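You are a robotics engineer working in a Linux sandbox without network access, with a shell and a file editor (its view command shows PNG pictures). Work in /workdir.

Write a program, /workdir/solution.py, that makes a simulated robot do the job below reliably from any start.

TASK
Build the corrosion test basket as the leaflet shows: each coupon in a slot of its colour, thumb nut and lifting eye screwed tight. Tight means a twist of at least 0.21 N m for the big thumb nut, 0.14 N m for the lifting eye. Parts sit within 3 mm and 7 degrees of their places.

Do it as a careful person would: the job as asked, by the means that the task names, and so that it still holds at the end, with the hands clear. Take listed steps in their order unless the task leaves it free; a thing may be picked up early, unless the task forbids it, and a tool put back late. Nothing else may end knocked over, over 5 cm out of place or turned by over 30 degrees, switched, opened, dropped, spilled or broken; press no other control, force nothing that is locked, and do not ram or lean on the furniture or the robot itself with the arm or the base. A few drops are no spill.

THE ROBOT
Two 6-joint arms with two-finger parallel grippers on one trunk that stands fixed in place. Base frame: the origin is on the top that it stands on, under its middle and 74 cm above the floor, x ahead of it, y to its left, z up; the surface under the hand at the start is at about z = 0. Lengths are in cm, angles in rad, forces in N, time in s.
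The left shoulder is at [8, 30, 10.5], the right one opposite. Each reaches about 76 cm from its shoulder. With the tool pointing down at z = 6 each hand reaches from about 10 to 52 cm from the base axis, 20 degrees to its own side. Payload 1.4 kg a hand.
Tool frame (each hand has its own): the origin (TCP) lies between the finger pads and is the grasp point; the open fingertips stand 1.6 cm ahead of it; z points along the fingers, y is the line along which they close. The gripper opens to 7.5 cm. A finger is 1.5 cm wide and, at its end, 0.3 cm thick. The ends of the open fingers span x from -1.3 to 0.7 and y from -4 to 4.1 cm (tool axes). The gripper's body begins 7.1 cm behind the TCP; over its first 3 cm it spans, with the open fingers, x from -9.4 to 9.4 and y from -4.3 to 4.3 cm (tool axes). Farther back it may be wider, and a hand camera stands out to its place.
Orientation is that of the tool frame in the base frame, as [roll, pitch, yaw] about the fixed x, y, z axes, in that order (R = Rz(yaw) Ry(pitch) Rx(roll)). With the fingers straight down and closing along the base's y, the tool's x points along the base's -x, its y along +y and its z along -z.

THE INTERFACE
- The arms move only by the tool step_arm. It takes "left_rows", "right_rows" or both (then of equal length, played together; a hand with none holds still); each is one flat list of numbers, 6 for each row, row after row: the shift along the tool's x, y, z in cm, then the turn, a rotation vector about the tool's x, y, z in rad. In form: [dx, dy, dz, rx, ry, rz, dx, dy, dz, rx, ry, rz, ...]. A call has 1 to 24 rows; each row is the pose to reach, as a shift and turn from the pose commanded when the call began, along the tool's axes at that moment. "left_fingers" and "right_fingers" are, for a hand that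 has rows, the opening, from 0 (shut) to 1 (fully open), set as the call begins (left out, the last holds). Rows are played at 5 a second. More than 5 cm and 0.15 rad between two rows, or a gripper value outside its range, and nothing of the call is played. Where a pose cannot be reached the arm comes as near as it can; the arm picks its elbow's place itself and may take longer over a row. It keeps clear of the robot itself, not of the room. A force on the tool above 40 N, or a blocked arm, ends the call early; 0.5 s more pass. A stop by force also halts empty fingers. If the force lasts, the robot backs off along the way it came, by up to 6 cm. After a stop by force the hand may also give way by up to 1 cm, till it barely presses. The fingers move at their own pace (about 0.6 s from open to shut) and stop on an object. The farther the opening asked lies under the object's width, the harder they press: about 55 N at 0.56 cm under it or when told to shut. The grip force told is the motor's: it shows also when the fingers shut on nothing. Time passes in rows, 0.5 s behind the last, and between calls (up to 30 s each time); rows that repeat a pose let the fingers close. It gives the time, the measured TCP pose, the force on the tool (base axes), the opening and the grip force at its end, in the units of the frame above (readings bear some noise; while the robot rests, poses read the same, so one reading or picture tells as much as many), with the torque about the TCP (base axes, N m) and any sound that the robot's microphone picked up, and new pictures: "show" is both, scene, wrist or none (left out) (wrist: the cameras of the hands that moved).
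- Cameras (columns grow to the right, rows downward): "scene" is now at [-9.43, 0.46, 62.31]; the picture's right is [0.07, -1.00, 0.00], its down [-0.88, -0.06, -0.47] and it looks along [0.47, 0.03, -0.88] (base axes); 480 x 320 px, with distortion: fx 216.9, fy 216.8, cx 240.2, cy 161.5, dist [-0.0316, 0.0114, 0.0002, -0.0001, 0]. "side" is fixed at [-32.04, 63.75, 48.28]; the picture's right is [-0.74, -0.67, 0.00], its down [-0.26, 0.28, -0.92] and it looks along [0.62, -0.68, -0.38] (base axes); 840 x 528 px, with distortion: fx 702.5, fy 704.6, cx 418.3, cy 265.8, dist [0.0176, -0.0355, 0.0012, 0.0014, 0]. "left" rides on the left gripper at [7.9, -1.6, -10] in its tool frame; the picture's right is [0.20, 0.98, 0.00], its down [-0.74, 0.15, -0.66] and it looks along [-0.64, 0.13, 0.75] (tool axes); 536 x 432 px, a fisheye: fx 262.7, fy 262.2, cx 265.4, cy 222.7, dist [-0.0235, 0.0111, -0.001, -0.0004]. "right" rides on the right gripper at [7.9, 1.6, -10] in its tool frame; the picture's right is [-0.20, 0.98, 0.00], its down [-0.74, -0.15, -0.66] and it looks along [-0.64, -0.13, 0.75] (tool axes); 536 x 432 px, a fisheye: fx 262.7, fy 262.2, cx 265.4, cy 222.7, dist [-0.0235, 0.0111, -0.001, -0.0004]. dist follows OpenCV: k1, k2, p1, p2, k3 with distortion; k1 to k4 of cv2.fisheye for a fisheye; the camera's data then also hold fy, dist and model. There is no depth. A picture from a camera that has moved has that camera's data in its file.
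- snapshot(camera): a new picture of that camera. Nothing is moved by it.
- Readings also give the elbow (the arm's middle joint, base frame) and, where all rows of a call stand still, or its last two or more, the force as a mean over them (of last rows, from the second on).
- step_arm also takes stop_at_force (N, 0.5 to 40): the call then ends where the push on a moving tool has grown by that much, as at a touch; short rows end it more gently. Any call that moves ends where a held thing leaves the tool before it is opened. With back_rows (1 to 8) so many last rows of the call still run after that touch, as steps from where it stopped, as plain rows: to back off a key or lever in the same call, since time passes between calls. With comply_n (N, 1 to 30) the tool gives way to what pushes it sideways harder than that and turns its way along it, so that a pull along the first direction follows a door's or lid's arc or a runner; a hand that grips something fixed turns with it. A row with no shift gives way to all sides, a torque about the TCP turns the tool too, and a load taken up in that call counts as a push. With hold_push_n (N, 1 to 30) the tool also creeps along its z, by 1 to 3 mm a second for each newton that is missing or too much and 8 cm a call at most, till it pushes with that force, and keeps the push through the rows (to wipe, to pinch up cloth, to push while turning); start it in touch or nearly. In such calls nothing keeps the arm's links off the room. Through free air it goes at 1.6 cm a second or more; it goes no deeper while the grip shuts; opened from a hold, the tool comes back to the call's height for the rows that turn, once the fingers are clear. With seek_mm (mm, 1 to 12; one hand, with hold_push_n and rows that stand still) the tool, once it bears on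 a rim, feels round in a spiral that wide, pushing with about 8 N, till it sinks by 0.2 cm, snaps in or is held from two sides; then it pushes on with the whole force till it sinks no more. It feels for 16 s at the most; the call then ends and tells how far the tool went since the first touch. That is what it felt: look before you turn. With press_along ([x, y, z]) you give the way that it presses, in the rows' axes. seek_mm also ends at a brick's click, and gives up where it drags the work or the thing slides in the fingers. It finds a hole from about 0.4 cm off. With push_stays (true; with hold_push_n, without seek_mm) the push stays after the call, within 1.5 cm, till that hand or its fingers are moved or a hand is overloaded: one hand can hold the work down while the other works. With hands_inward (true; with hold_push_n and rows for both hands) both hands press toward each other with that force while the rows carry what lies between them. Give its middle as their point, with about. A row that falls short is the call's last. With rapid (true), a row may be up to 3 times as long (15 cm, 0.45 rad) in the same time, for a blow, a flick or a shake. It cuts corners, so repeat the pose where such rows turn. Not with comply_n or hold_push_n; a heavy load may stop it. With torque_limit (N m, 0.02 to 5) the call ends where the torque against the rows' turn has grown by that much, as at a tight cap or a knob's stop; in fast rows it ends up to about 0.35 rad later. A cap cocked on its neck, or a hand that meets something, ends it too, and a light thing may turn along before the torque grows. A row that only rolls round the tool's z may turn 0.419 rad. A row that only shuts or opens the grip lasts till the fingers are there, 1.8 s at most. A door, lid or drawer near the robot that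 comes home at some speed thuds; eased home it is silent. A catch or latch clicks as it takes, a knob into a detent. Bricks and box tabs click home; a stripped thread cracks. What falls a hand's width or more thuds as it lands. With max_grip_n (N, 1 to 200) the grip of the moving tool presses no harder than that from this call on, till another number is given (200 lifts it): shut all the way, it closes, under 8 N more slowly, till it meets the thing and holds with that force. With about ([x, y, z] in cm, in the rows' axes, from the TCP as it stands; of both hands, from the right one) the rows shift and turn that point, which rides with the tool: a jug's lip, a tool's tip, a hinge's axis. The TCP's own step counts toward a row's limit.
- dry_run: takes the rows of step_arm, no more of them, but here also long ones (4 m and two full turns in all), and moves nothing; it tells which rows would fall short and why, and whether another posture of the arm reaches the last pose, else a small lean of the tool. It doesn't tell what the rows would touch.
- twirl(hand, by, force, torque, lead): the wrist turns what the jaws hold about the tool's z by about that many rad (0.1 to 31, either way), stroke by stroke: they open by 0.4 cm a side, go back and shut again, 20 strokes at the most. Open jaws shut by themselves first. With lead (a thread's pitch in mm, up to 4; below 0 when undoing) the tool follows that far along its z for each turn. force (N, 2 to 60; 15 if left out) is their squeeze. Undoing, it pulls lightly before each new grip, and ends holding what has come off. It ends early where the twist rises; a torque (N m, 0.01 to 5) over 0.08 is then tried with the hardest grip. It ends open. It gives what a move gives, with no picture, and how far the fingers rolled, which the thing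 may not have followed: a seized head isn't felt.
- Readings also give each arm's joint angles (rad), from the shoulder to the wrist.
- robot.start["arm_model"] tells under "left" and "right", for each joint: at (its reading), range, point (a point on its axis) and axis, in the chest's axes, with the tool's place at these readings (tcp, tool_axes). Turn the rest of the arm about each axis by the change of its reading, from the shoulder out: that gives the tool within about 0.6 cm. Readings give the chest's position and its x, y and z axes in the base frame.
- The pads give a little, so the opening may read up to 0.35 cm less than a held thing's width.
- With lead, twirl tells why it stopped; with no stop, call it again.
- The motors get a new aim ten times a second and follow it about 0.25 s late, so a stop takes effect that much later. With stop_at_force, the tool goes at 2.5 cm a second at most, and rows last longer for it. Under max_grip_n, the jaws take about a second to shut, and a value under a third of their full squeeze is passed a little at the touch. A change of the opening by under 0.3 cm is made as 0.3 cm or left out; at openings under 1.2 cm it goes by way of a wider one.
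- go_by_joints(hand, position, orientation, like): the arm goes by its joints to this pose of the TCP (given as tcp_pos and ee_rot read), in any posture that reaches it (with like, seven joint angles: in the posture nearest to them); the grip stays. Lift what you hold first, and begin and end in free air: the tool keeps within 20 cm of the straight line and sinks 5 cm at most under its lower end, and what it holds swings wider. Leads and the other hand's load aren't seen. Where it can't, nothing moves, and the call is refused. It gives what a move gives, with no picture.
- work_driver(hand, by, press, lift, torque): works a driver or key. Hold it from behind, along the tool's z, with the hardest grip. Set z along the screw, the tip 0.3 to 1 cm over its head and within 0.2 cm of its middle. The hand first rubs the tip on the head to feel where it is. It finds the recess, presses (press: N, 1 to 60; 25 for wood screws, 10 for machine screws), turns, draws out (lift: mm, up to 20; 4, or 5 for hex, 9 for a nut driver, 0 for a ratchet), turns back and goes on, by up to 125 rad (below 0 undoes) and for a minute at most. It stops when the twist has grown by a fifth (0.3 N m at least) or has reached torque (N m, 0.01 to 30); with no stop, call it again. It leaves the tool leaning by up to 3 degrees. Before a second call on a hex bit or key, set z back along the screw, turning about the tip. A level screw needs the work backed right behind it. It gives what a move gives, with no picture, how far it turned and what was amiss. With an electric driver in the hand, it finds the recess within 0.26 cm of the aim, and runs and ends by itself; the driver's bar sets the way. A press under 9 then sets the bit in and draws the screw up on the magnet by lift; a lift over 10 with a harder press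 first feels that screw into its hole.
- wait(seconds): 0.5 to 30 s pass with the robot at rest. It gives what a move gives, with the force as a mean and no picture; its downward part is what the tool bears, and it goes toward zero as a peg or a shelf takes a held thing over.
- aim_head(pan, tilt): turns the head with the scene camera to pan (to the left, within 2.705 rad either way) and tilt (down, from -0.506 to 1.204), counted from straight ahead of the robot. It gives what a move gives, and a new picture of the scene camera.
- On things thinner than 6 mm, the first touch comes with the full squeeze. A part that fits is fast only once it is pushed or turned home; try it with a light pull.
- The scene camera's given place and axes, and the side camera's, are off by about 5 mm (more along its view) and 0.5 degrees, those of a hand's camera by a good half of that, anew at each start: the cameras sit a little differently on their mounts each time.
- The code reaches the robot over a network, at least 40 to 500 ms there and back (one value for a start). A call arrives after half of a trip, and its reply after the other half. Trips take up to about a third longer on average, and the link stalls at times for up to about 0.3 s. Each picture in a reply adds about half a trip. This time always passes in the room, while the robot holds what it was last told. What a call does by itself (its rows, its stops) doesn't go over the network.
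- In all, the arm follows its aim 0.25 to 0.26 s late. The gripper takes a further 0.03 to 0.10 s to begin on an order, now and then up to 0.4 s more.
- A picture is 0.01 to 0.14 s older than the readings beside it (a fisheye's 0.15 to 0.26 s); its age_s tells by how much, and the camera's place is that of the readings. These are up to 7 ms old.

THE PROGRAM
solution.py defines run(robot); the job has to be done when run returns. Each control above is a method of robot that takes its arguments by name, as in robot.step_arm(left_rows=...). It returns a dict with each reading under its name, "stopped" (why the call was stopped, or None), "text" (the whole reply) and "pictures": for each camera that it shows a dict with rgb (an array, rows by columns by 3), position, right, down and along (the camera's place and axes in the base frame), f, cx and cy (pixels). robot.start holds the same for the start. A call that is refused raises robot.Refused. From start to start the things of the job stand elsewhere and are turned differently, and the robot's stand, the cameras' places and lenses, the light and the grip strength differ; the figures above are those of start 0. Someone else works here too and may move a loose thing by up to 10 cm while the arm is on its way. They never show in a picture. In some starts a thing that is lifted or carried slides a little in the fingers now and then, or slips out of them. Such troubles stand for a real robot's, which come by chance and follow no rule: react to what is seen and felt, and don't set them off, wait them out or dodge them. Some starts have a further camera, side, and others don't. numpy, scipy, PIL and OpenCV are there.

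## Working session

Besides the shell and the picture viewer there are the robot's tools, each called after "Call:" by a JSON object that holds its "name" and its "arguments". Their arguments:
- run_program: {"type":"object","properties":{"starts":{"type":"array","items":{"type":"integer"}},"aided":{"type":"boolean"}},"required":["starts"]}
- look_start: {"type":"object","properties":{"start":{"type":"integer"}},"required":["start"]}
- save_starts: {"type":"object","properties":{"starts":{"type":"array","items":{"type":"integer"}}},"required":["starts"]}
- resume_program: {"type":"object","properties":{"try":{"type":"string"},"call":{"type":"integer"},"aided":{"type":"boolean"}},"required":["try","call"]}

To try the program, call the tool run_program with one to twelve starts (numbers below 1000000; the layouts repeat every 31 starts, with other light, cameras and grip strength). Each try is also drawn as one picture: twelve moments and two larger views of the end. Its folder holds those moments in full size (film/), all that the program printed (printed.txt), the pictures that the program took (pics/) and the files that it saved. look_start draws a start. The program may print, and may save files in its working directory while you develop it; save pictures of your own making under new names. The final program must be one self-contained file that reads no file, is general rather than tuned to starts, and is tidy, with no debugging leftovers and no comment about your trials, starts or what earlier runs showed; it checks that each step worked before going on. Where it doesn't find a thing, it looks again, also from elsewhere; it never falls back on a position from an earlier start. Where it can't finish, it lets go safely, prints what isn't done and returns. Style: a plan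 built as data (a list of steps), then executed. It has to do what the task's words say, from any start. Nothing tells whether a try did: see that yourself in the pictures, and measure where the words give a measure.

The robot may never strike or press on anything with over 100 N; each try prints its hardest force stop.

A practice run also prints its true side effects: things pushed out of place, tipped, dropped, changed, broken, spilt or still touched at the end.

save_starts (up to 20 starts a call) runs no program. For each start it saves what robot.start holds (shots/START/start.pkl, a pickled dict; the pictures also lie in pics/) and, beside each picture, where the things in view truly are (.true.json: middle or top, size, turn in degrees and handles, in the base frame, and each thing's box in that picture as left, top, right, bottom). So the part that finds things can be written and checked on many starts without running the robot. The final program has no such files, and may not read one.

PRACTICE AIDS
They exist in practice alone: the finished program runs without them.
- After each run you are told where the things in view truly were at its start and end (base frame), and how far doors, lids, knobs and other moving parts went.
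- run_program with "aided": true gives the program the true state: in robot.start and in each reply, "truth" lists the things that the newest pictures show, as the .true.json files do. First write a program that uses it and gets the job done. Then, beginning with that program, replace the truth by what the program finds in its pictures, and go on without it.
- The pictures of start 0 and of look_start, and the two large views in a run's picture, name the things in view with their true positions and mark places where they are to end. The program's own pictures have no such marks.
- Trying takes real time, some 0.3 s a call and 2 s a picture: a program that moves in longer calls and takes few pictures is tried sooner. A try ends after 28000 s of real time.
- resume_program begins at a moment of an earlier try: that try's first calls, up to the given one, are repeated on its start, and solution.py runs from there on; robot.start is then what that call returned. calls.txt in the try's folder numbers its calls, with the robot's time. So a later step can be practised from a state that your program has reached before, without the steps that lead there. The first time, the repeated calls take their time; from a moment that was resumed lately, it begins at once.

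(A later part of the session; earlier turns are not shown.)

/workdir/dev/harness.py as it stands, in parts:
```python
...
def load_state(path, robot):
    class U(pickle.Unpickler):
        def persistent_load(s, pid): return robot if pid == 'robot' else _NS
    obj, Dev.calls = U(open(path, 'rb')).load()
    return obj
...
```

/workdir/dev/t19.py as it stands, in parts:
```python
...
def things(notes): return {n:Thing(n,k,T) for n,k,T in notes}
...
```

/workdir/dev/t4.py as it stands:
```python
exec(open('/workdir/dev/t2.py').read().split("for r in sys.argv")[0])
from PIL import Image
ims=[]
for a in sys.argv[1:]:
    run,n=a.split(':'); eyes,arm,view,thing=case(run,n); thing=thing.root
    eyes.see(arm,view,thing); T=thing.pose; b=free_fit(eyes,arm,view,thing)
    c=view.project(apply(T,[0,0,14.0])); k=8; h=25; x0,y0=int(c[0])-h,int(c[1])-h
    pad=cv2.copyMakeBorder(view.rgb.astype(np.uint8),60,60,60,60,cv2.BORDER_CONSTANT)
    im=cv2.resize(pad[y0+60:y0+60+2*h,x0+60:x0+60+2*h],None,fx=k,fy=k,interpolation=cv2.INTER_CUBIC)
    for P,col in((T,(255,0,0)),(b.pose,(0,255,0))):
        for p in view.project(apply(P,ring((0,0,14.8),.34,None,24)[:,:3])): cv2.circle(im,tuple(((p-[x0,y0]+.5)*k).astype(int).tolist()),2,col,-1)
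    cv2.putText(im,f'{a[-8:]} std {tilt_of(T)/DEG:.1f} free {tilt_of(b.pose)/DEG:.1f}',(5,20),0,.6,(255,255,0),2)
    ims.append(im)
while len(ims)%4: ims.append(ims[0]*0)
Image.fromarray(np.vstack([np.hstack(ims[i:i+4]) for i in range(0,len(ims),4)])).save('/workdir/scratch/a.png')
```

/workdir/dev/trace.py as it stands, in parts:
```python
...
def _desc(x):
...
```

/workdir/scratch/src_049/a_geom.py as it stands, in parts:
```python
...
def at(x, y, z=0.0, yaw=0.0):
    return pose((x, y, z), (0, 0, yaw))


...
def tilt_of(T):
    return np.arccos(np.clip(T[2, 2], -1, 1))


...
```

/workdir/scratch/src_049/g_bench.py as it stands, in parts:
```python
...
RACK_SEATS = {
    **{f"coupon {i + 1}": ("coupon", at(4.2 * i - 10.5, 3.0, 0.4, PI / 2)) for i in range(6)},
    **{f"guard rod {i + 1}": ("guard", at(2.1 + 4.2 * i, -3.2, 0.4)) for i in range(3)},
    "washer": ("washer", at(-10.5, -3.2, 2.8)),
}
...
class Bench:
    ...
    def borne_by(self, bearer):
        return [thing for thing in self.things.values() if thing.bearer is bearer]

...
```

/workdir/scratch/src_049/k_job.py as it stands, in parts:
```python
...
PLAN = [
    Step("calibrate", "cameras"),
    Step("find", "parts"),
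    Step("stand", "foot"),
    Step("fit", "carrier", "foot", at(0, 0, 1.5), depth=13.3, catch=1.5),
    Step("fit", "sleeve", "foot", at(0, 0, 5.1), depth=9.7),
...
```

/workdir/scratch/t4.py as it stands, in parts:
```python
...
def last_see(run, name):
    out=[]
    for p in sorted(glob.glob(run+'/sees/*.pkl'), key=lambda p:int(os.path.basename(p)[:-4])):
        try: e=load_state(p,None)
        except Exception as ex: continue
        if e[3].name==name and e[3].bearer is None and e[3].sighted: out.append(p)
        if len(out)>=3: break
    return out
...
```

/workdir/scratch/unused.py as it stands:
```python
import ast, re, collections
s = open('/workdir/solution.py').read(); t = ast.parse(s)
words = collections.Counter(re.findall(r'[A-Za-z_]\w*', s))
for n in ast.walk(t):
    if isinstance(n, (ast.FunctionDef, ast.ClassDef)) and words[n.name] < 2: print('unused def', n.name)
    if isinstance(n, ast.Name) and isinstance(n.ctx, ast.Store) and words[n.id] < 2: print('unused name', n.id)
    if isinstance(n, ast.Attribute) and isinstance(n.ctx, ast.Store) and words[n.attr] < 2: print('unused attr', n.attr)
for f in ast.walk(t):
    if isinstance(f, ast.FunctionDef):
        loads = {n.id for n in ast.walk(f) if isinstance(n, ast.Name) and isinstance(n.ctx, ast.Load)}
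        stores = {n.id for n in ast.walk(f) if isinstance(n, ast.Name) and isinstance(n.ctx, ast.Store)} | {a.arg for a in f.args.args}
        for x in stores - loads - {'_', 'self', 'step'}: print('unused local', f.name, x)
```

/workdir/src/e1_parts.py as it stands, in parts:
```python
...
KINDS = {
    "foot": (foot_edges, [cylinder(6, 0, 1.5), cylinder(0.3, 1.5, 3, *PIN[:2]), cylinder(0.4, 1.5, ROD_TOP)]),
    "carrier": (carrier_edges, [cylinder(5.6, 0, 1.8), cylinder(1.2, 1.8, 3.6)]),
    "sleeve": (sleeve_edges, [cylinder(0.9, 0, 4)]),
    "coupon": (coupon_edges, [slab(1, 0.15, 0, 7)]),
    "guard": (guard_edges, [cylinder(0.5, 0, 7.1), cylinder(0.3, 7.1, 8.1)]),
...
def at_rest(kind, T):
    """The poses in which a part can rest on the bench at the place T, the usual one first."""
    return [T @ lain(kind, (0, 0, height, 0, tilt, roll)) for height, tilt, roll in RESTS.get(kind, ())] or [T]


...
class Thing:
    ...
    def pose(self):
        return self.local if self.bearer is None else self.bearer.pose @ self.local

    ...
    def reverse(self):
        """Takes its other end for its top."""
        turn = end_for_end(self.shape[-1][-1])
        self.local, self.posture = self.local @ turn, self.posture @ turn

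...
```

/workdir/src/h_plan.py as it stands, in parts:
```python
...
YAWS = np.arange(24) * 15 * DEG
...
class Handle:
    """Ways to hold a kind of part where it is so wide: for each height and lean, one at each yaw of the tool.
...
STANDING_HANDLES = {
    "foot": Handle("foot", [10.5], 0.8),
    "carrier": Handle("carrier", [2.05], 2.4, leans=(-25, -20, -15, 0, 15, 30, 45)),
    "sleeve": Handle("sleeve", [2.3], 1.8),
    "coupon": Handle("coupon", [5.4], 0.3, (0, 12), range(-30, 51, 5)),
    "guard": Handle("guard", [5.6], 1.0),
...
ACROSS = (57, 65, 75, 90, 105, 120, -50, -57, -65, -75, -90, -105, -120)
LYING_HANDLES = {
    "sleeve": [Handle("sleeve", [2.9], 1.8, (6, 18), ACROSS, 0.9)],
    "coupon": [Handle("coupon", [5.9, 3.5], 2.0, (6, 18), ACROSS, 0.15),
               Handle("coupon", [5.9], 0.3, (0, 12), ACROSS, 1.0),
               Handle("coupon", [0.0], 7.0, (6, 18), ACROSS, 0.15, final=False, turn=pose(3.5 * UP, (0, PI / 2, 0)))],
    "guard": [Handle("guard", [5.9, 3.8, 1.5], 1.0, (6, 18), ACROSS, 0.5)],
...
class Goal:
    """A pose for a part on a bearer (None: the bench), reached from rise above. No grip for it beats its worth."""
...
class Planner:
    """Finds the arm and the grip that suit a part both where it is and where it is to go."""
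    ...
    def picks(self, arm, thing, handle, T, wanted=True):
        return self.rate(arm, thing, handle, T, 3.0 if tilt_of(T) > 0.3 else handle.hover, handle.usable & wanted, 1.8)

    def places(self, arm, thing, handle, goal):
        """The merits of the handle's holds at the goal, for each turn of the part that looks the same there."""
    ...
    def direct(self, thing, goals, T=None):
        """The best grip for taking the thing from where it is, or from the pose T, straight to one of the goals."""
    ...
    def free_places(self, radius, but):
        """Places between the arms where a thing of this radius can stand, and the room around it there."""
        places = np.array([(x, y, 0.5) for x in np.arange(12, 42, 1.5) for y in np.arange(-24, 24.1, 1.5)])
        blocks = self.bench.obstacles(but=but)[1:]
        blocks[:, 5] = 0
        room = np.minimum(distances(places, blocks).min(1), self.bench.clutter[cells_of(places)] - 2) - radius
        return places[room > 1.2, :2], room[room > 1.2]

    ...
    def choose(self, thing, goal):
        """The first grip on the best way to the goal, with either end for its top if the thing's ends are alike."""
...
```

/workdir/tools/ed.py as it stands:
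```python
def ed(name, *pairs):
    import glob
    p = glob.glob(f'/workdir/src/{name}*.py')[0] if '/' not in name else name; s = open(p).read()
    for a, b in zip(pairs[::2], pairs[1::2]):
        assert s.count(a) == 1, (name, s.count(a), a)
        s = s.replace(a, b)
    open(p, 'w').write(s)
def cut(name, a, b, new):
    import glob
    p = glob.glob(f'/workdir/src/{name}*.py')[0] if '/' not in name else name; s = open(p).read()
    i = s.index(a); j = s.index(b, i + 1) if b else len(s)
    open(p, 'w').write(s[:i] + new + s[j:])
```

```bash
cd /workdir && cat > scratch/e.py <<'EOF'
from ed import ed
ed('h_', '''        """The handles for a thing in this pose; one that leans may be taken as it stands or as it lies."""
        standing = [STANDING_HANDLES[thing.kind]] if tilt_of(T) < 0.8 else []
        return standing + LYING_HANDLES[thing.kind] if tilt_of(T) > 0.3 else standing
''', '''        return LYING_HANDLES[thing.kind] if tilt_of(T) > 0.3 else [STANDING_HANDLES[thing.kind]]
''', '''               Handle("coupon", [5.9], 0.3, (0, 12), ACROSS, 1.0),
''', '''               Handle("coupon", [5.9], 2.0, (6, 18), range(-30, 31, 10), np.inf),
               Handle("coupon", [5.9], 0.3, (0, 12), ACROSS, 1.0),
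''')
ed('j_', '''        """Makes sure that the thing is in its place. If it is not seen there, finds the foot again, or else the thing."""
''', '''        """Makes sure that the thing is in its place. If it is not seen there, looks for the foot, then for it."""
''')
EOF
PYTHONPATH=tools python3 scratch/e.py && cat > scratch/t5.py <<'EOF'
exec(open('/workdir/scratch/t4.py').read().split('EDGE=')[0])
for run,name in (('049_start241','coupon 1'),('049_start242','coupon 6')):
    run='/workdir/runs/'+run
    for p in last_see(run,name)[:3 if '241' in run else 1]:
        eyes,arm,view,thing,truth=load_state(p,None); bench=eyes.bench
        for t in bench.things.values(): t.edges,t.shape=KINDS[t.kind]
        st=max(int(os.path.basename(q)[:-4]) for q in glob.glob(run+'/states/*.pkl') if int(os.path.basename(q)[:-4])<=Dev.calls)
        bench.clutter=load_state(f'{run}/states/{st}.pkl',None).bench.clutter
        P=Planner(bench); step=next(s for s in PLAN if s.part==name); base=bench.things[step.on]
        goal=Goal(base.pose@step.seat,base,step.depth+.8)
        print(run[-3:],_desc(P.choose(thing,goal)))
        if '242' in run:
            rack=bench.things['rack']
            goals=[goal]+[Goal(rack.pose @ seat, rack, 2.2, 0.85 * P.direct(thing, [goal], rack.pose @ seat).merit) for kind, seat in RACK_SEATS.values() if kind=='coupon']
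            for g in goals:
                print(g.pose[:3,3],round(g.worth,2),[(a.side,h.width,round(float(P.places(a,thing,h,g).max()),2)) for a in bench.arms.values() for h in LYING_HANDLES['coupon']])
            print(P.free_places(3.5,[thing])[0].T)
            for a in bench.arms.values(): print(P.picks(a,thing,LYING_HANDLES['coupon'][0],thing.grounded)[:,[6,18]].T)
            for t in bench.borne_by(None): print(t.name,t.middle)
EOF
python3 scratch/t5.py
```

```text
241 grip(0.0 left w2.0 lean 57/57 to carrier)
241 grip(0.0 left w2.0 lean 57/57 to carrier)
241 grip(0.0 left w2.0 lean 57/57 to carrier)
242 grip(0.0 left w2.0 lean 57/57 to carrier)
[15.07  3.56  1.9 ] 3.0 [('left', 2.0, 0.0), ('left', 2.0, 0.0), ('left', 0.3, 2.1), ('left', 7.0, 0.0), ('right', 2.0, 0.0), ('right', 2.0, 0.0), ('right', 0.3, 0.0), ('right', 7.0, 0.0)]
[25.3  -2.57  0.4 ] 2.21 [('left', 2.0, 0.0), ('left', 2.0, 2.21), ('left', 0.3, 2.1), ('left', 7.0, 0.0), ('right', 2.0, 0.0), ('right', 2.0, 2.21), ('right', 0.3, 2.1), ('right', 7.0, 0.0)]
[29.47 -3.09  0.4 ] 2.21 [('left', 2.0, 0.0), ('left', 2.0, 2.21), ('left', 0.3, 2.1), ('left', 7.0, 0.0), ('right', 2.0, 0.0), ('right', 2.0, 2.21), ('right', 0.3, 2.1), ('right', 7.0, 0.0)]
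[33.63 -3.61  0.4 ] 2.17 [('left', 2.0, 0.0), ('left', 2.0, 2.17), ('left', 0.3, 2.1), ('left', 7.0, 0.0), ('right', 2.0, 0.0), ('right', 2.0, 2.17), ('right', 0.3, 2.1), ('right', 7.0, 0.0)]
[37.8  -4.13  0.4 ] 2.17 [('left', 2.0, 1.96), ('left', 2.0, 2.17), ('left', 0.3, 2.1), ('left', 7.0, 0.0), ('right', 2.0, 1.8), ('right', 2.0, 2.17), ('right', 0.3, 2.01), ('right', 7.0, 0.0)]
[41.97 -4.65  0.4 ] 2.14 [('left', 2.0, 1.95), ('left', 2.0, 2.14), ('left', 0.3, 2.1), ('left', 7.0, 0.0), ('right', 2.0, 1.95), ('right', 2.0, 2.14), ('right', 0.3, 2.01), ('right', 7.0, 0.0)]
[46.14 -5.18  0.4 ] 1.91 [('left', 2.0, 1.91), ('left', 2.0, 1.91), ('left', 0.3, 1.91), ('left', 7.0, 0.0), ('right', 2.0, 1.91), ('right', 2.0, 1.91), ('right', 0.3, 1.91), ('right', 7.0, 0.0)]
[[ 12.   12.   12.   12.   12.   12.   12.   12.   13.5  13.5  13.5  13.5  13.5  13.5  13.5  13.5  15.   15.   15.   15.   15.   15.   15.   15.   15.   15.   15.
   15.   15.   15.   15.   15.   15.   15.   16.5  16.5  16.5  16.5  16.5  16.5  16.5  16.5  16.5  16.5  16.5  16.5  16.5  16.5  16.5  16.5  16.5  16.5  18.   18.
   18.   18.   18.   18.   18.   18.   18.   18.   18.   18.   18.   18.   18.   18.   18.   18.   19.5  19.5  19.5  19.5  19.5  19.5  19.5  19.5  19.5  19.5  19.5
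   19.5  19.5  19.5  19.5  19.5  19.5  21.   21.   21.   21.   21.   21.   21.   21.   21.   21.   21.   21.   21.   21.   21.   21.   21.   22.5  22.5  22.5  22.5
   22.5  22.5  22.5  22.5  22.5  22.5  22.5  22.5  22.5  22.5  22.5  22.5  22.5  22.5  24.   24.   24.   24.   24.   24.   24.   24.   24.   24.   24.   24.   24.
   24.   24.   24.   24.   24.   25.5  25.5  25.5  25.5  25.5  25.5  25.5  25.5  25.5  25.5  25.5  25.5  25.5  27.   27.   27.   27.   27.   27.   27.   27.   27.
   27.   27.   27.   27.   28.5  28.5  28.5  28.5  28.5  28.5  28.5  28.5  28.5  30.   30.   30.   30.   30.   30.   30.   30.   31.5  31.5  31.5  31.5  31.5  33.
   33.   33.   33.   33.   34.5  34.5  34.5  34.5  34.5  36.   36.   36.   36.   36.   36.   37.5  37.5  37.5  37.5  37.5  37.5  37.5  37.5  37.5  37.5  39.   39.
   39.   39.   39.   39.   39.   39.   39.   39.   40.5  40.5  40.5  40.5  40.5  40.5  40.5  40.5  40.5  40.5  40.5]
 [-15.  -13.5 -12.  -10.5  10.5  12.   13.5  15.  -16.5 -15.  -13.5 -12.   12.   13.5  15.   16.5 -24.  -22.5 -21.  -19.5 -18.  -16.5 -15.  -13.5 -12.   12.   13.5
   15.   16.5  18.   19.5  21.   22.5  24.  -24.  -22.5 -21.  -19.5 -18.  -16.5 -15.  -13.5 -12.   12.   13.5  15.   16.5  18.   19.5  21.   22.5  24.  -24.  -22.5
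  -21.  -19.5 -18.  -16.5 -15.  -13.5  10.5  12.   13.5  15.   16.5  18.   19.5  21.   22.5  24.  -24.  -22.5 -21.  -19.5 -18.  -16.5 -15.   10.5  12.   13.5  15.
   16.5  18.   19.5  21.   22.5  24.  -24.  -22.5 -21.  -19.5 -18.  -16.5   9.   10.5  12.   13.5  15.   16.5  18.   19.5  21.   22.5  24.  -24.  -22.5 -21.  -19.5
  -18.  -16.5   7.5   9.   10.5  12.   13.5  15.   16.5  18.   19.5  21.   22.5  24.  -24.  -22.5 -21.  -19.5 -18.  -16.5   6.    7.5   9.   10.5  12.   13.5  16.5
   18.   19.5  21.   22.5  24.  -24.  -22.5 -21.  -19.5 -18.  -16.5   6.    7.5   9.   10.5  21.   22.5  24.  -24.  -22.5 -21.  -19.5 -18.  -16.5   4.5   6.    7.5
    9.   21.   22.5  24.  -24.  -22.5 -21.  -19.5 -18.  -16.5   9.   22.5  24.  -24.  -22.5 -21.  -19.5 -18.  -16.5  22.5  24.  -24.  -22.5 -21.  -19.5 -18.  -24.
  -22.5 -21.  -19.5 -18.  -24.  -22.5 -21.  -19.5 -18.  -24.  -22.5 -21.  -19.5 -18.   19.5 -24.  -22.5 -21.  -19.5 -18.   12.   13.5  15.   16.5  18.  -24.  -22.5
  -21.  -19.5 -18.   12.   13.5  15.   16.5  18.  -24.  -22.5 -21.  -19.5 -18.   10.5  12.   13.5  15.   16.5  18. ]]
[[0.   0.   0.   0.   0.   0.   0.3  1.21 1.04 0.   0.   0.   0.   0.   0.   0.   0.   0.   0.   0.   0.   1.75 0.   0.   0.   0.  ]
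 [0.   0.   0.   0.   0.   0.   0.   0.   0.   0.   0.   0.   0.   0.   0.   0.   0.   0.   0.   0.   0.   0.   0.   0.   0.   0.  ]]
[[0.   0.   0.   0.   0.   0.   0.3  1.21 1.04 0.05 0.63 0.   0.   0.   0.   0.   0.   0.   0.   0.   0.   1.91 2.   0.   0.   0.  ]
 [0.   0.   0.   0.   0.   0.   0.   0.   0.   0.   0.   0.   0.   0.   0.   0.   0.   0.   0.   0.   0.   0.   0.   0.   0.   0.  ]]
rack [35.35 -6.85  0.9 ]
coupon 6 [45.31 -6.09  1.95]
foot [14.67 -0.02  1.  ]
keeper [38.91 29.58  1.2 ]
nut [30.24 15.53  0.55]
eye [34.92  5.55  0.59]
```

```bash
cd /workdir && cat > scratch/t5.py <<'EOF'
exec(open('/workdir/scratch/t4.py').read().split('EDGE=')[0])
EDGE=Handle("coupon",[5.9,6.2,6.5],2.0,(6,18),range(-30,31,10),np.inf)
for run,name in (('049_start241','coupon 1'),('049_start242','coupon 6')):
    run='/workdir/runs/'+run
    for p in last_see(run,name)[:3 if '241' in run else 1]:
        eyes,arm,view,thing,truth=load_state(p,None); bench=eyes.bench
        for t in bench.things.values(): t.edges,t.shape=KINDS[t.kind]
        st=max(int(os.path.basename(q)[:-4]) for q in glob.glob(run+'/states/*.pkl') if int(os.path.basename(q)[:-4])<=Dev.calls)
        bench.clutter=load_state(f'{run}/states/{st}.pkl',None).bench.clutter
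        P=Planner(bench); step=next(s for s in PLAN if s.part==name); base=bench.things[step.on]
        goal=Goal(base.pose@step.seat,base,step.depth+.8)
        if '241' in run:
            thing.reverse()
            for a in bench.arms.values(): print(a.side, P.picks(a,thing,EDGE,thing.grounded)[:,[6,18]].max(1).reshape(3,-1))
        else:
            rack=bench.things['rack']
            goals=[goal]+[Goal(rack.pose @ seat, rack, 2.2, 0.85 * P.direct(thing, [goal], rack.pose @ seat).merit) for kind, seat in RACK_SEATS.values() if kind=='coupon']
            for g in goals[-3:]:
                for a in bench.arms.values(): print(a.side,P.places(a,thing,LYING_HANDLES['coupon'][0],g)[0][:,[6,18]].T)
            for spot in [(21,9),(24,9),(27,7.5),(21,-21),(18,15),(30,-21)]:
                stops=[Goal(T, None, 3.0, 0.85 * P.direct(thing, goals, T).merit) for yaw in YAWS[::2] for T in at_rest(thing.kind, at(*spot, 0, yaw))]
                print(spot,np.array([s.worth for s in stops]).reshape(-1,2).T)
EOF
python3 scratch/t5.py
```

```text
left [[0. 0. 0. 0. 0. 0. 0.]
 [0. 0. 0. 0. 0. 0. 0.]
 [0. 0. 0. 0. 0. 0. 0.]]
right [[0. 0. 0. 0. 0. 0. 0.]
 [0. 0. 0. 0. 0. 0. 0.]
 [0. 0. 0. 0. 0. 0. 0.]]
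left [[0.   0.   0.   0.   0.   0.   0.  ]
 [0.   0.   0.   0.   0.   0.   0.  ]
 [0.   0.   0.   1.4  1.74 1.27 0.02]]
right [[0.   0.   0.   0.   0.   0.   0.  ]
 [0.   0.   0.   0.   0.   0.   0.  ]
 [0.   0.   0.   0.   0.   2.05 2.54]]
left [[0.   0.   0.   0.   0.   0.   0.  ]
 [0.   0.   0.   0.   1.76 1.34 0.  ]
 [0.   0.   0.22 1.34 1.72 1.15 0.  ]]
right [[0.   0.   0.   0.   0.   0.   0.  ]
 [0.   0.   0.   0.   0.   1.01 2.3 ]
 [0.   0.   0.   0.   0.   2.02 2.54]]
left [[0.   0.   0.   0.   0.   0.   0.   0.   0.   0.   0.   0.   0.   0.   0.   0.   0.   0.   0.   0.   0.   0.   0.   0.   0.   0.  ]
 [1.96 0.   0.   0.   0.   0.   0.   0.   0.   0.   0.   0.   0.   0.   0.   0.   0.   0.   0.   0.   0.   0.   0.   0.   0.   0.  ]]
right [[0.  0.  0.  0.  0.  0.  0.  0.  0.  0.  0.  0.  0.  0.  0.  0.  0.  0.  0.  0.  0.  0.  0.  0.  0.  0. ]
 [1.8 0.  0.  0.  0.  0.  0.  0.  0.  0.  0.  0.  0.  0.  0.  0.  0.  0.  0.  0.  0.  0.  0.  0.  0.  0. ]]
left [[0.   0.   0.   0.   0.   0.   0.   0.   0.   0.   0.   0.   0.   0.   0.   0.   0.   0.   0.   0.   0.   0.   0.   0.   0.   0.  ]
 [1.95 0.   0.   0.   0.   0.   0.   0.   0.   0.   0.   0.   0.   0.   0.   0.   0.   0.   0.   0.   0.   0.   0.   0.   0.   0.  ]]
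right [[0.   0.   0.   0.   0.   0.   0.   0.   0.   0.   0.   0.   0.   0.   0.   0.   0.   0.   0.   0.   0.   0.   0.   0.   0.   0.  ]
 [1.95 0.   0.   0.   0.   0.   0.   0.   0.   0.   0.   0.   0.   0.   0.   0.   0.   0.   0.   0.   0.   0.   0.   0.   0.   0.  ]]
left [[0.   0.   0.   0.   0.   0.   0.   0.   0.   0.   0.   0.   0.   0.   0.   0.   0.   0.   0.   0.   0.   0.   0.   0.   0.   0.  ]
 [1.91 0.   0.   0.   0.   0.   0.   0.   0.   0.   0.   0.   0.   0.   0.   0.   0.   0.   0.   0.   0.   0.   0.   0.   0.   0.  ]]
right [[0.   0.   0.   0.   0.   0.   0.   0.   0.   0.   0.   0.   0.   0.   0.   0.   0.   0.   0.   0.   0.   0.   0.   0.   0.   0.  ]
 [1.91 0.   0.   0.   0.   0.   0.   0.   0.   0.   0.   0.   0.   0.   0.   0.   0.   0.   0.   0.   0.   0.   0.   0.   0.   0.  ]]
(21, 9) [[0.   0.   0.   0.   0.   0.   0.   0.   0.   0.   0.   0.  ]
 [0.   0.2  1.03 0.34 1.68 1.77 0.   0.   0.26 1.74 0.   0.  ]]
(24, 9) [[0.   0.   0.   0.   0.   0.   0.   0.   0.   0.   0.   0.  ]
 [0.   0.31 1.04 0.34 1.76 1.76 0.   0.   1.09 1.63 0.   0.  ]]
(27, 7.5) [[0.   0.   0.   0.   0.   0.   0.   0.   0.   0.   0.   0.  ]
 [0.29 0.18 0.2  0.33 1.77 1.75 0.   0.   1.59 0.1  0.   0.  ]]
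(21, -21) [[0.   0.   0.   0.   0.   0.   0.   0.   0.   0.   0.   0.  ]
 [1.58 1.59 1.59 1.59 0.   0.   0.   1.56 0.85 0.   0.   0.  ]]
(18, 15) [[0.   0.   0.   0.   0.   0.   0.   0.   0.   0.   0.   0.  ]
 [0.   1.18 1.74 1.36 1.77 1.77 1.06 0.   0.   0.64 0.34 0.  ]]
(30, -21) [[0.   0.   0.   0.   0.   0.   0.   0.   0.   0.   0.   0.  ]
 [1.59 1.59 1.59 1.51 0.   0.   0.   0.   1.59 0.   0.   1.52]]
```

```bash
cd /workdir && cat > scratch/e.py <<'EOF'
from ed import ed
ed('h_', 'Handle("coupon", [5.9], 2.0, (6, 18), range(-30, 31, 10), np.inf)', 'Handle("coupon", [5.9, 6.4], 2.0, (6, 18), range(-30, 31, 10), np.inf)')
EOF
PYTHONPATH=tools python3 scratch/e.py && tools/build.sh && awk 'length>120{print FILENAME": "FNR}' solution.py; (RUNS='04[1-8]_*' python3 scratch/t2.py coupon > scratch/g.txt 2>&1 & RUNS='049_*' python3 scratch/t2.py coupon > scratch/c.txt 2>&1; wait); cut -c1-260 scratch/g.txt scratch/c.txt | grep grip; grep -n "def recover" -A34 src/j_skills.py;  grep -v "  fit[0-9]" runs/049_start243/log.txt | cut -c1-200 | awk '/STATE.*fit guard rod 1/{f=1} /STATE.*fit guard rod 2/{f=0} f' | grep -v "=route\|=settle\|foot est\|review" | head -40
```

```text
215 197 coupo TRUE [([35.0, -0.5, 1.0], 90)] sil 0.97 [36.07 -0.1   1.  ] t90 r90 see True [36.05 -0.23  1.03] grip(0.6 right w0.3 lean 90/90 to None)
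222 225 coupo TRUE [([44.5, 2.7, 1.0], 90)] sil 0.74 [44.36  3.02  1.  ] t90 r90 see True [44.41  2.98  0.9 ] grip(1.6 left w0.3 lean 75/105 to None)
234 211 coupo TRUE [([38.8, -4.7, 0.2], 90)] sil 0.96 [37.63 -5.47  0.15] t90 r0 see True [38.01 -5.58 -0.13] grip(1.8 left w2.0 lean -75/75 to None)
235 230 coupo TRUE [([34.8, -5.9, 0.2], 90)] sil 0.98 [36.04 -5.6   0.15] t90 r0 see True [36.46 -5.58 -0.24] grip(0.7 right w7.0 lean -0/90 to None)
235 278 coupo TRUE [([34.8, -5.9, 0.2], 90)] sil 0.99 [36.13 -5.56  0.15] t90 r0 see True [36.53 -5.6  -0.23] grip(0.7 right w7.0 lean -0/90 to None)
236 155 coupo TRUE [([23.7, -10.8, 3.0], 76)] sil 0.75 [ 24.17 -10.78   1.92] t90 r0 LEAN [ 24.2  -10.84   2.76] t104 r15 see True [ 24.19 -10.83   2.77] grip(1.3 right w2.0 lean -57/57 to carrier)
237 264 coupo TRUE [([36.6, 2.5, 1.0], 90)] sil 0.74 [35.83  2.38  1.  ] t90 r90 see True [35.95  2.34  0.8 ] grip(2.2 left w0.3 lean -50/50 to carrier)
239 195 coupo TRUE [([24.7, -5.3, 4.7], 37)] sil 0.45 [23.61 -5.56  4.11] t38 r8 LEAN [23.46 -5.08  4.92] t38 r6 see True [23.65 -5.34  4.91] grip(0.8 left w2.0 lean -50/50 to None)
239 287 coupo TRUE [([24.7, -5.3, 4.7], 37)] sil 0.46 [23.72 -5.51  4.32] t145 r21 LEAN [23.4  -5.61  4.31] t143 r0 see True [23.62 -5.53  4.49] grip(0.8 left w2.0 lean -75/105 to None)
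239 334 coupo TRUE [([24.7, -5.3, 4.7], 37)] sil 0.57 [23.51 -5.31  4.35] t146 r10 LEAN [23.62 -5.46  4.42] t142 r4 see True [23.62 -5.46  4.43] grip(0.8 left w2.0 lean 75/105 to None)
240 138 coupo TRUE [([29.4, 5.8, 1.0], 90)] sil 0.98 [29.39  6.04  1.  ] t90 r90 see True [29.45  6.    0.94] grip(1.6 left w0.3 lean 90/90 to None)
241 133 coupo TRUE [([18.6, -13.2, 2.0], 90)] sil 0.95 [ 18.   -13.52   1.88] t90 r0 see True [ 18.22 -13.32   1.43] grip(1.5 right w2.0 lean 57/57 to carrier)
241 218 coupo TRUE [([18.6, -13.2, 2.0], 90)] sil 0.84 [ 17.89 -13.46   1.95] t90 r0 see True [ 18.39 -13.27   1.51] grip(1.6 right w2.0 lean 57/57 to carrier)
242 183 coupo TRUE [([23.1, -3.2, 2.9], 75)] sil 0.82 [22.09 -3.76  1.88] t90 r0 LEAN [22.26 -3.39  2.6 ] t103 r6 see True [22.01 -3.88  2.59] grip(1.1 right w2.0 lean -75/75 to None)
242 200 coupo TRUE [([23.1, -3.2, 2.9], 75)] sil 0.79 [22.31 -3.58  2.42] t101 r26 LEAN [22.82 -2.97  2.09] t102 r5 see True [22.37 -3.25  2.47] grip(0.4 right w2.0 lean -65/65 to None)
242 264 coupo TRUE [([23.1, -3.2, 2.9], 75)] sil 0.82 [22.42 -3.    1.95] t90 r0 LEAN [22.23 -3.22  2.48] t101 r6 see True [22.38 -3.21  2.42] grip(1.8 right w2.0 lean -65/65 to None)
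242 312 coupo TRUE [([23.1, -3.2, 2.9], 75)] sil 0.66 [22.16 -3.47  2.8 ] t90 r90 see True [19.26 -1.62  2.79] grip(0.0 left w2.0 lean 57/57 to carrier)
243 183 coupo TRUE [([29.6, 0.4, 2.0], 90)] sil 0.81 [29.86  0.02  1.84] t90 r0 see True [29.77 -0.17  2.11] grip(1.5 left w2.0 lean 75/105 to None)
245 175 coupo TRUE [([32.0, -4.2, 1.0], 90)] sil 0.80 [32.68 -4.15  1.  ] t90 r90 see True [32.38 -4.08  1.19] grip(2.2 left w0.3 lean -50/50 to carrier)
234 195 coupo TRUE [([29.3, -2.3, 0.2], 90)] sil 0.96 [28.25 -2.86  0.15] t90 r0 see True [28.15 -2.4  -0.17] grip(1.8 left w2.0 lean -90/90 to None)
234 214 coupo TRUE [([29.3, -2.3, 0.2], 90)] sil 0.96 [28.22 -2.84  0.15] t90 r0 see True [28.13 -2.4  -0.17] grip(1.8 left w2.0 lean -90/90 to None)
234 239 coupo TRUE [([29.3, -2.3, 0.2], 90)] sil 0.94 [28.21 -2.88  0.15] t90 r0 see True [28.27 -2.5   0.02] grip(1.8 left w2.0 lean -90/90 to None)
236 112 coupo TRUE [([22.7, -11.4, 1.5], 110)] sil 0.97 [ 23.19 -11.52   1.97] t111 r6 see True [ 23.63 -11.48   1.53] grip(2.1 left w2.0 lean -50/50 to carrier)
237 268 coupo TRUE [([34.7, 5.2, 0.2], 90)] sil 0.76 [34.11  4.94  0.15] t90 r0 see True [34.14  4.97  0.12] grip(1.4 left w2.0 lean -75/75 to None)
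239 153 coupo TRUE [([18.3, -5.6, 1.4], 112)] sil 0.98 [17.2  -5.63  1.54] t69 r3 see True [17.11 -5.94  1.36] grip(0.9 left w2.0 lean -65/65 to None)
239 322 coupo TRUE [([40.2, -5.4, 5.3], 0)] sil 0.82 [38.99 -5.46  5.14] t0 r0 see True [38.96 -5.43  5.22] grip(2.3 right w0.3 lean 15/15 to carrier)
239 358 coupo TRUE [([40.2, -5.4, 5.3], 0)] sil 0.82 [38.99 -5.46  5.21] t1 r1 see True [39.15 -5.45  5.19] grip(2.4 right w0.3 lean 15/15 to carrier)
240 139 coupo TRUE [([29.0, 6.0, 1.0], 90)] sil 0.98 [29.    6.33  1.  ] t90 r90 see True [29.03  6.34  0.91] grip(1.6 left w0.3 lean -75/105 to None)
241 117 coupo TRUE [([16.7, -9.4, 4.9], 30)] sil 0.31 [16.12 -9.86  4.54] t147 r28 LEAN [16.19 -9.53  4.58] t151 r6 see True [ 16.1  -10.24   4.37] grip(1.7 right w2.0 lean 57/57 to rack)
241 258 coupo TRUE [([16.7, -9.4, 4.9], 30)] sil 0.40 [15.89 -9.44  4.91] t149 r29 LEAN [16.12 -9.52  4.73] t151 r7 see True [16.09 -9.53  4.75] grip(0.0 left w2.0 lean 57/57 to carrier)
242 165 coupo TRUE [([21.2, -8.6, 0.2], 90)] sil 0.99 [20.3  -9.    0.15] t90 r0 see True [20.24 -8.83 -0.02] grip(0.8 left w7.0 lean 0/90 to None)
242 306 coupo TRUE [([46.1, -5.1, 2.0], 90)] sil 0.79 [45.24 -6.1   1.95] t90 r0 see True [45.3  -6.15  1.96] grip(0.0 left w2.0 lean 57/57 to carrier)
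242 356 coupo TRUE [([46.1, -5.1, 2.0], 90)] sil 0.82 [45.26 -6.1   1.95] t90 r0 see True [45.24 -5.98  2.09] grip(0.0 left w2.0 lean 57/57 to carrier)
242 373 coupo TRUE [([46.1, -5.1, 2.0], 90)] sil 0.61 [45.44 -6.19  1.95] t90 r0 see True [45.42 -6.05  1.88] grip(0.0 left w2.0 lean 57/57 to carrier)
242 440 coupo TRUE [([46.1, -5.1, 2.0], 90)] sil 0.56 [45.67 -5.99  1.55] t98 r12 LEAN [45.26 -6.1   2.11] t89 r7 see True [45.21 -6.11  2.18] grip(0.0 left w2.0 lean 57/57 to carrier)
243 192 coupo TRUE [([29.4, 1.4, 2.0], 90)] sil 0.81 [29.63  0.99  1.88] t90 r0 see True [29.09  0.79  1.85] grip(1.5 right w2.0 lean -50/50 to rack)
244 239 coupo TRUE [([32.3, -3.5, 0.2], 90)] sil 0.92 [32.03 -3.96  0.15] t90 r0 see True [32.09 -3.89  0.09] grip(0.3 left w7.0 lean -0/90 to None)
244 281 coupo TRUE [([32.9, -7.8, 2.0], 90)] sil 0.87 [32.87 -8.1   1.95] t90 r0 see True [32.84 -8.1   2.01] grip(0.3 right w2.0 lean -50/50 to rack)
245 197 coupo TRUE [([35.9, -3.7, 0.2], 90)] sil 0.84 [36.54 -3.91  0.15] t90 r0 see True [36.51 -3.62  0.17] grip(2.1 left w2.0 lean -50/50 to rack)
245 315 coupo TRUE [([42.5, -5.3, 0.2], 90)] sil 0.85 [43.35 -5.51  0.15] t90 r0 see True [43.16 -5.28  0.15] grip(0.8 left w7.0 lean -0/90 to None)
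421:    def recover(self, step):
422-        """Gets the hands clear after a mishap, and finds out what has become of the part that was held."""
423-        thing, arm = self.bench.held(), min(self.arms, key=lambda arm: arm.parked)
424-        places = [(local, bearer, bearer.pose @ local if bearer else local)
425-                  for local, bearer in ((thing.target, thing.origin) if thing else ())]
426-        under = [place for place in places if norm((place[2] - thing.pose)[:2, 3]) < 3.0]
427-        if thing and arm.handle.fits(arm.gap):
428-            for _, bearer, T in under[:1]:
429-                rise = (step.depth if bearer is self.things.get(step.on) else RACK_DEPTH) + 1.0 - thing.height_over(T)
430-                if rise > 0:
431-                    arm.straight(moved(arm.pose, rise * UP), pace=0.8)
432-            return
433-        on_rod = any(bearer is self.things["foot"] and thing.height_over(T) < step.depth - 2 for _, bearer, T in under)
434-        if thing:
435-            fallen, arm.load = at_rest(thing.kind, at(*thing.middle[:2], 0, yaw_of(thing.pose)))[0], 0.0
436-            thing.local, thing.bearer = under[0][:2] if under else (fallen, None)
437-            thing.mishaps += 1
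438-            if thing.bearer is None:
439-                self.bench.add(thing.name, thing.local)
440-        if arm.handle and not arm.parked:
441-            arm.fingers(max(arm.gap, arm.handle.width + 1.2))
442-            self.bench.withdraw(arm, arm.pose, arm.handle.hover)
443-        if not thing or on_rod:
444-            return
445-        if thing.kind in RESTS:
446-            if not (under and (thing.bearer is None or thing.mishaps % 2) and self.look_at(thing, [arm])):
447-                self.hunt(thing)
448-        elif not (under and self.look_at(thing, [arm])):
449-            self.locate(self.bench.add(thing.name, fallen))
450-
451-    def perform(self, step):
452-        """Carries out a step, and tries again after a mishap.
453-
454-        Where it keeps failing with a small part on the bench, something else may have been taken for that part."""
455-        thing = self.things.get(step.part)
[ 317  656.4] STATE 317 11 fit guard rod 1
[ 317  656.4] fit <fit guard rod 1>
[ 317  656.4] .fetch <fit guard rod 1>
[ 318  656.4] ..pick guard rod 1 grip(2.4 left w1.0 lean 20/20 to carrier)
[ 324  677.4] ...=see True left rack est [34.91 -0.79 -0.04] yaw -0.6 tilt 0.0
[ 328  686.4] ...=fingers None tcp [36.72 -4.02  7.58] lean 20 gap 0.87 F [ 1.5 -1.7  0.5] lag [  4   0 -11   8   0   1]
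[ 329  688.4] ..=pick None tcp [36.85 -3.99 11.1 ] lean 20 gap 0.87 F [-1.5  2.3 -0.5] lag [ 2  1  7 -6  1  1]
[ 329  688.4] .insert guard rod 1 1.40 0.00
[ 329  688.4] ..take_aim guard rod 1 1.40 0
[ 332  692.1] SIMULATED SLIP at [33.94  3.77 12.94]
[ 332  692.1] TROUBLE simulated slip
[ 332  692.1] recover <fit guard rod 1>
[ 333  693.5] .=fingers None tcp [33.94  3.77 12.95] lean 20 gap 2.21 F [ 0.4 -1.6 -0.1] lag [  4 -10  12 -11   8   7]
[ 334  695.5] .hunt guard rod 1
[ 338  704.0] ..inspect guard rod 1 [42.21 -0.38]
[ 343  714.6] ...=find [[36.16 -2.06  1.26],0.37] 
[ 343  714.6] ...=see True left guard rod 1 est [36.06 -1.47  1.29] yaw 162.3 tilt 3.4 TRUE [36.0, -0.5, 5.9] z0 1.8 yaw -88.0 tilt 0
[ 343  714.6] ..=inspect [left,] guard rod 1 est [36.06 -1.47  1.29] yaw 162.3 tilt 3.4 TRUE [36.0, -0.5, 5.9] z0 1.8 yaw -88.0 tilt 0
[ 343  714.6] fit <fit guard rod 1>
[ 343  714.6] .fetch <fit guard rod 1>
[ 344  714.6] ..pick guard rod 1 grip(2.4 left w1.0 lean 10/10 to carrier)
[ 346  719.9] ...=see False left guard rod 1 est [36.06 -1.47  1.29] yaw 162.3 tilt 3.4 TRUE [36.0, -0.5, 5.9] z0 1.8 yaw -88.0 tilt 0
[ 346  719.9] ...seek left guard rod 1
[ 346  719.9] ....locate guard rod 1
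[ 346  719.9] .....look_at guard rod 1 [left,right]
[ 348  722.7] ......=see True left guard rod 1 est [37.41 -2.19  1.22] yaw 162.3 tilt 3.4 TRUE [36.0, -0.5, 5.9] z0 1.8 yaw -88.0 tilt 0
[ 348  722.7] ..=pick None tcp [34.29  0.74 12.76] lean 20 gap 7.5 F [ 0.1  0.7 -0.1] lag [ 3 -7  0 -2  2  4]
[ 349  722.7] ..pick guard rod 1 grip(2.4 left w1.0 lean 20/20 to carrier)
[ 351  726.1] ...=see False left guard rod 1 est [37.41 -2.19  1.22] yaw 162.3 tilt 3.4 TRUE [36.0, -0.5, 5.9] z0 1.8 yaw -88.0 tilt 0
[ 351  726.1] ...seek left guard rod 1
[ 351  726.1] ....locate guard rod 1
[ 351  726.1] .....look_at guard rod 1 [left,right]
[ 353  729.5] ......=see False left guard rod 1 est [37.41 -2.19  1.22] yaw 162.3 tilt 3.4 TRUE [36.0, -0.5, 5.9] z0 1.8 yaw -88.0 tilt 0
[ 356  732.6] ......=see True left guard rod 1 est [36.11 -1.44  1.19] yaw 162.4 tilt 3.4 TRUE [36.0, -0.5, 5.9] z0 1.8 yaw -88.0 tilt 0
[ 356  732.6] ..=pick None tcp [37.52  2.11 12.12] lean 30 gap 7.5 F [ 1.5 -0.7 -0.1] lag [ 2 -3 -5  1  2 -2]
[ 357  732.6] ..pick guard rod 1 grip(2.4 left w1.0 lean 10/10 to carrier)
[ 359  736.0] ...=see False left guard rod 1 est [36.11 -1.44  1.19] yaw 162.4 tilt 3.4 TRUE [36.0, -0.5, 5.9] z0 1.8 yaw -88.0 tilt 0
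[ 359  736.0] ...seek left guard rod 1
[ 359  736.0] ....locate guard rod 1
[ 359  736.0] .....look_at guard rod 1 [left,right]
```

```bash
cd /workdir && cat tools/build.sh && tools/build.sh && python scratch/unused.py; wc -l solution.py; awk 'length>120' solution.py | wc -l; python -m pyflakes solution.py 2>/dev/null | head; python -c "import solution"; ls
```

```text
#!/bin/bash
# build.sh [dev files...]
cd /workdir; python3 - <<'PY'
import glob
open('solution.py', 'w').write('\n\n\n'.join(open(p).read().strip('\n') for p in sorted(glob.glob('src/*.py'))) + '\n')
PY
if [ $# -gt 0 ]; then cat dev/harness.py "$@" >> solution.py; fi
python3 -c "import ast;ast.parse(open('/workdir/solution.py').read())"
unused local washer_edges eye
unused local rack_edges eye
2453 solution.py
0
dev
pics
runs
scratch
shots
solution.py
src
start0
tools
```

```bash
cd /workdir && grep -n "def washer_edges" -A14 solution.py; grep -n "def rack_edges" -A14 solution.py; grep -n "_edges" solution.py
```

```text
493:def washer_edges(eye):
494-    return np.r_[ring(0.5 * UP, 1.24, GREY, 24), ring(0.5 * UP, 0.5, dark(GREY), 12)]
495-
496-
497-def guard_edges(eye):
498-    return np.r_[flanks(eye, AXIS, 0.5, 0.15, 7.0, None, 14), near_arc(eye, 0.05 * UP, 0.45, None, 5, 0.6),
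499-                 near_arc(eye, 7.05 * UP, 0.5, GREY, 5), near_arc(eye, 8.05 * UP, 0.15, None, 1, 0.1, far=True)]
500-
501-
502-def lying_guard_edges(eye):
503-    """The lit part of a guard rod that lies, with the tip that tells one end from the other."""
504-    side, below = np.cross(UP, eye) / norm(eye[:2]), eye[2] < 0
505-    profile = ((0.25, 7.3), (0.23, 7.75), (0.08, 8.2), (-0.08, 8.2), (-0.23, 7.75), (-0.25, 7.3))
506-    tip = [r * side + z * UP for r, z in profile]
507-    return np.concatenate([flanks(eye, AXIS, 0.43, 0.15, 7.0, GREY, 12),
545:def rack_edges(eye):
546-    outline = [(-12.8, -5.5, 1.8), (12.8, -5.5, 1.8), (12.8, 5.5, 1.8), (-12.8, 5.5, 1.8)]
547-    return np.concatenate([line(outline[i], outline[(i + 1) % 4], RED, count, 0.4)
548-                           for i, count in enumerate((40, 20, 40, 20))])
549-
550-
551-def cylinder(radius, low, high, x=0.0, y=0.0):
552-    """A block of a part's shape: middle x and y, half length, half width, corner radius, bottom and top."""
553-    return x, y, 0, 0, radius, low, high
554-
555-
556-def slab(half_length, half_width, low, high):
557-    return 0, 0, half_length, half_width, 0, low, high
558-
559-
312:def find_edges(view, edges, reach):
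336:def visible_edges(view, model, T, screens):
351:        edges = placed(to_camera @ guess, visible_edges(view, model, guess, screens))
382:        edges = visible_edges(view, model, T, screens)
385:        uv, normal, offset, height = find_edges(view, placed(to_camera @ T, edges), reach)
412:def finger_edges(gap):
432:def rod_edges(eye):
437:def foot_edges(eye):
441:    return np.r_[plate, rod_edges(eye)]
458:def carrier_edges(eye):
462:def keeper_edges(eye):
474:def tube_edges(eye, radius, height, mix, bore):
476:        return placed(end_for_end(height), tube_edges(apply(end_for_end(height), eye), radius, height, mix, bore))
485:def sleeve_edges(eye):
486:    return tube_edges(eye, 0.89, 3.98, BLUER, 0.47)
489:def nut_edges(eye):
490:    return tube_edges(eye, 1.57, 1.29, dark(BLUE), 0.425)
493:def washer_edges(eye):
497:def guard_edges(eye):
502:def lying_guard_edges(eye):
512:def coupon_edges(eye):
527:def eye_edges(eye, shade=0.0):
545:def rack_edges(eye):
561:    "foot": (foot_edges, [cylinder(6, 0, 1.5), cylinder(0.3, 1.5, 3, *PIN[:2]), cylinder(0.4, 1.5, ROD_TOP)]),
562:    "carrier": (carrier_edges, [cylinder(5.6, 0, 1.8), cylinder(1.2, 1.8, 3.6)]),
563:    "sleeve": (sleeve_edges, [cylinder(0.9, 0, 4)]),
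564:    "coupon": (coupon_edges, [slab(1, 0.15, 0, 7)]),
565:    "guard": (guard_edges, [cylinder(0.5, 0, 7.1), cylinder(0.3, 7.1, 8.1)]),
566:    "keeper": (keeper_edges, [cylinder(5.6, 0, 0.8), cylinder(1.2, 0.8, 2.4)]),
567:    "washer": (washer_edges, [cylinder(1.25, 0, 0.5)]),
568:    "nut": (nut_edges, [cylinder(1.6, 0, 1.3)]),
569:    "eye": (eye_edges, [cylinder(1.05, 0, 1.8), slab(1.55, 0.35, 1.8, 4.6)]),
570:    "rack": (rack_edges, [slab(12.8, 5.5, 0, 1.8)]),
572:LYING_EDGES = {"guard": lying_guard_edges, "eye": lambda eye: eye_edges(eye, 0.045)}
1763:        calibration, edges = self.bench.calibration, finger_edges(arm.gap)
1787:        if in_passing and (span > 2.5 or len(visible_edges(view, model, guesses[0], screens)) < 60):
1795:            def round_edges(eye):
1799:            guess = search(view, round_edges, guesses, span, step, screens)
1800:            rough = fit(view, round_edges, guess, loose, screens, reaches)
```

```bash
cd /workdir && cp solution.py scratch/solution_050.py && rm -rf scratch/src_050 && cp -r src scratch/src_050
```

```text
(no output)
```

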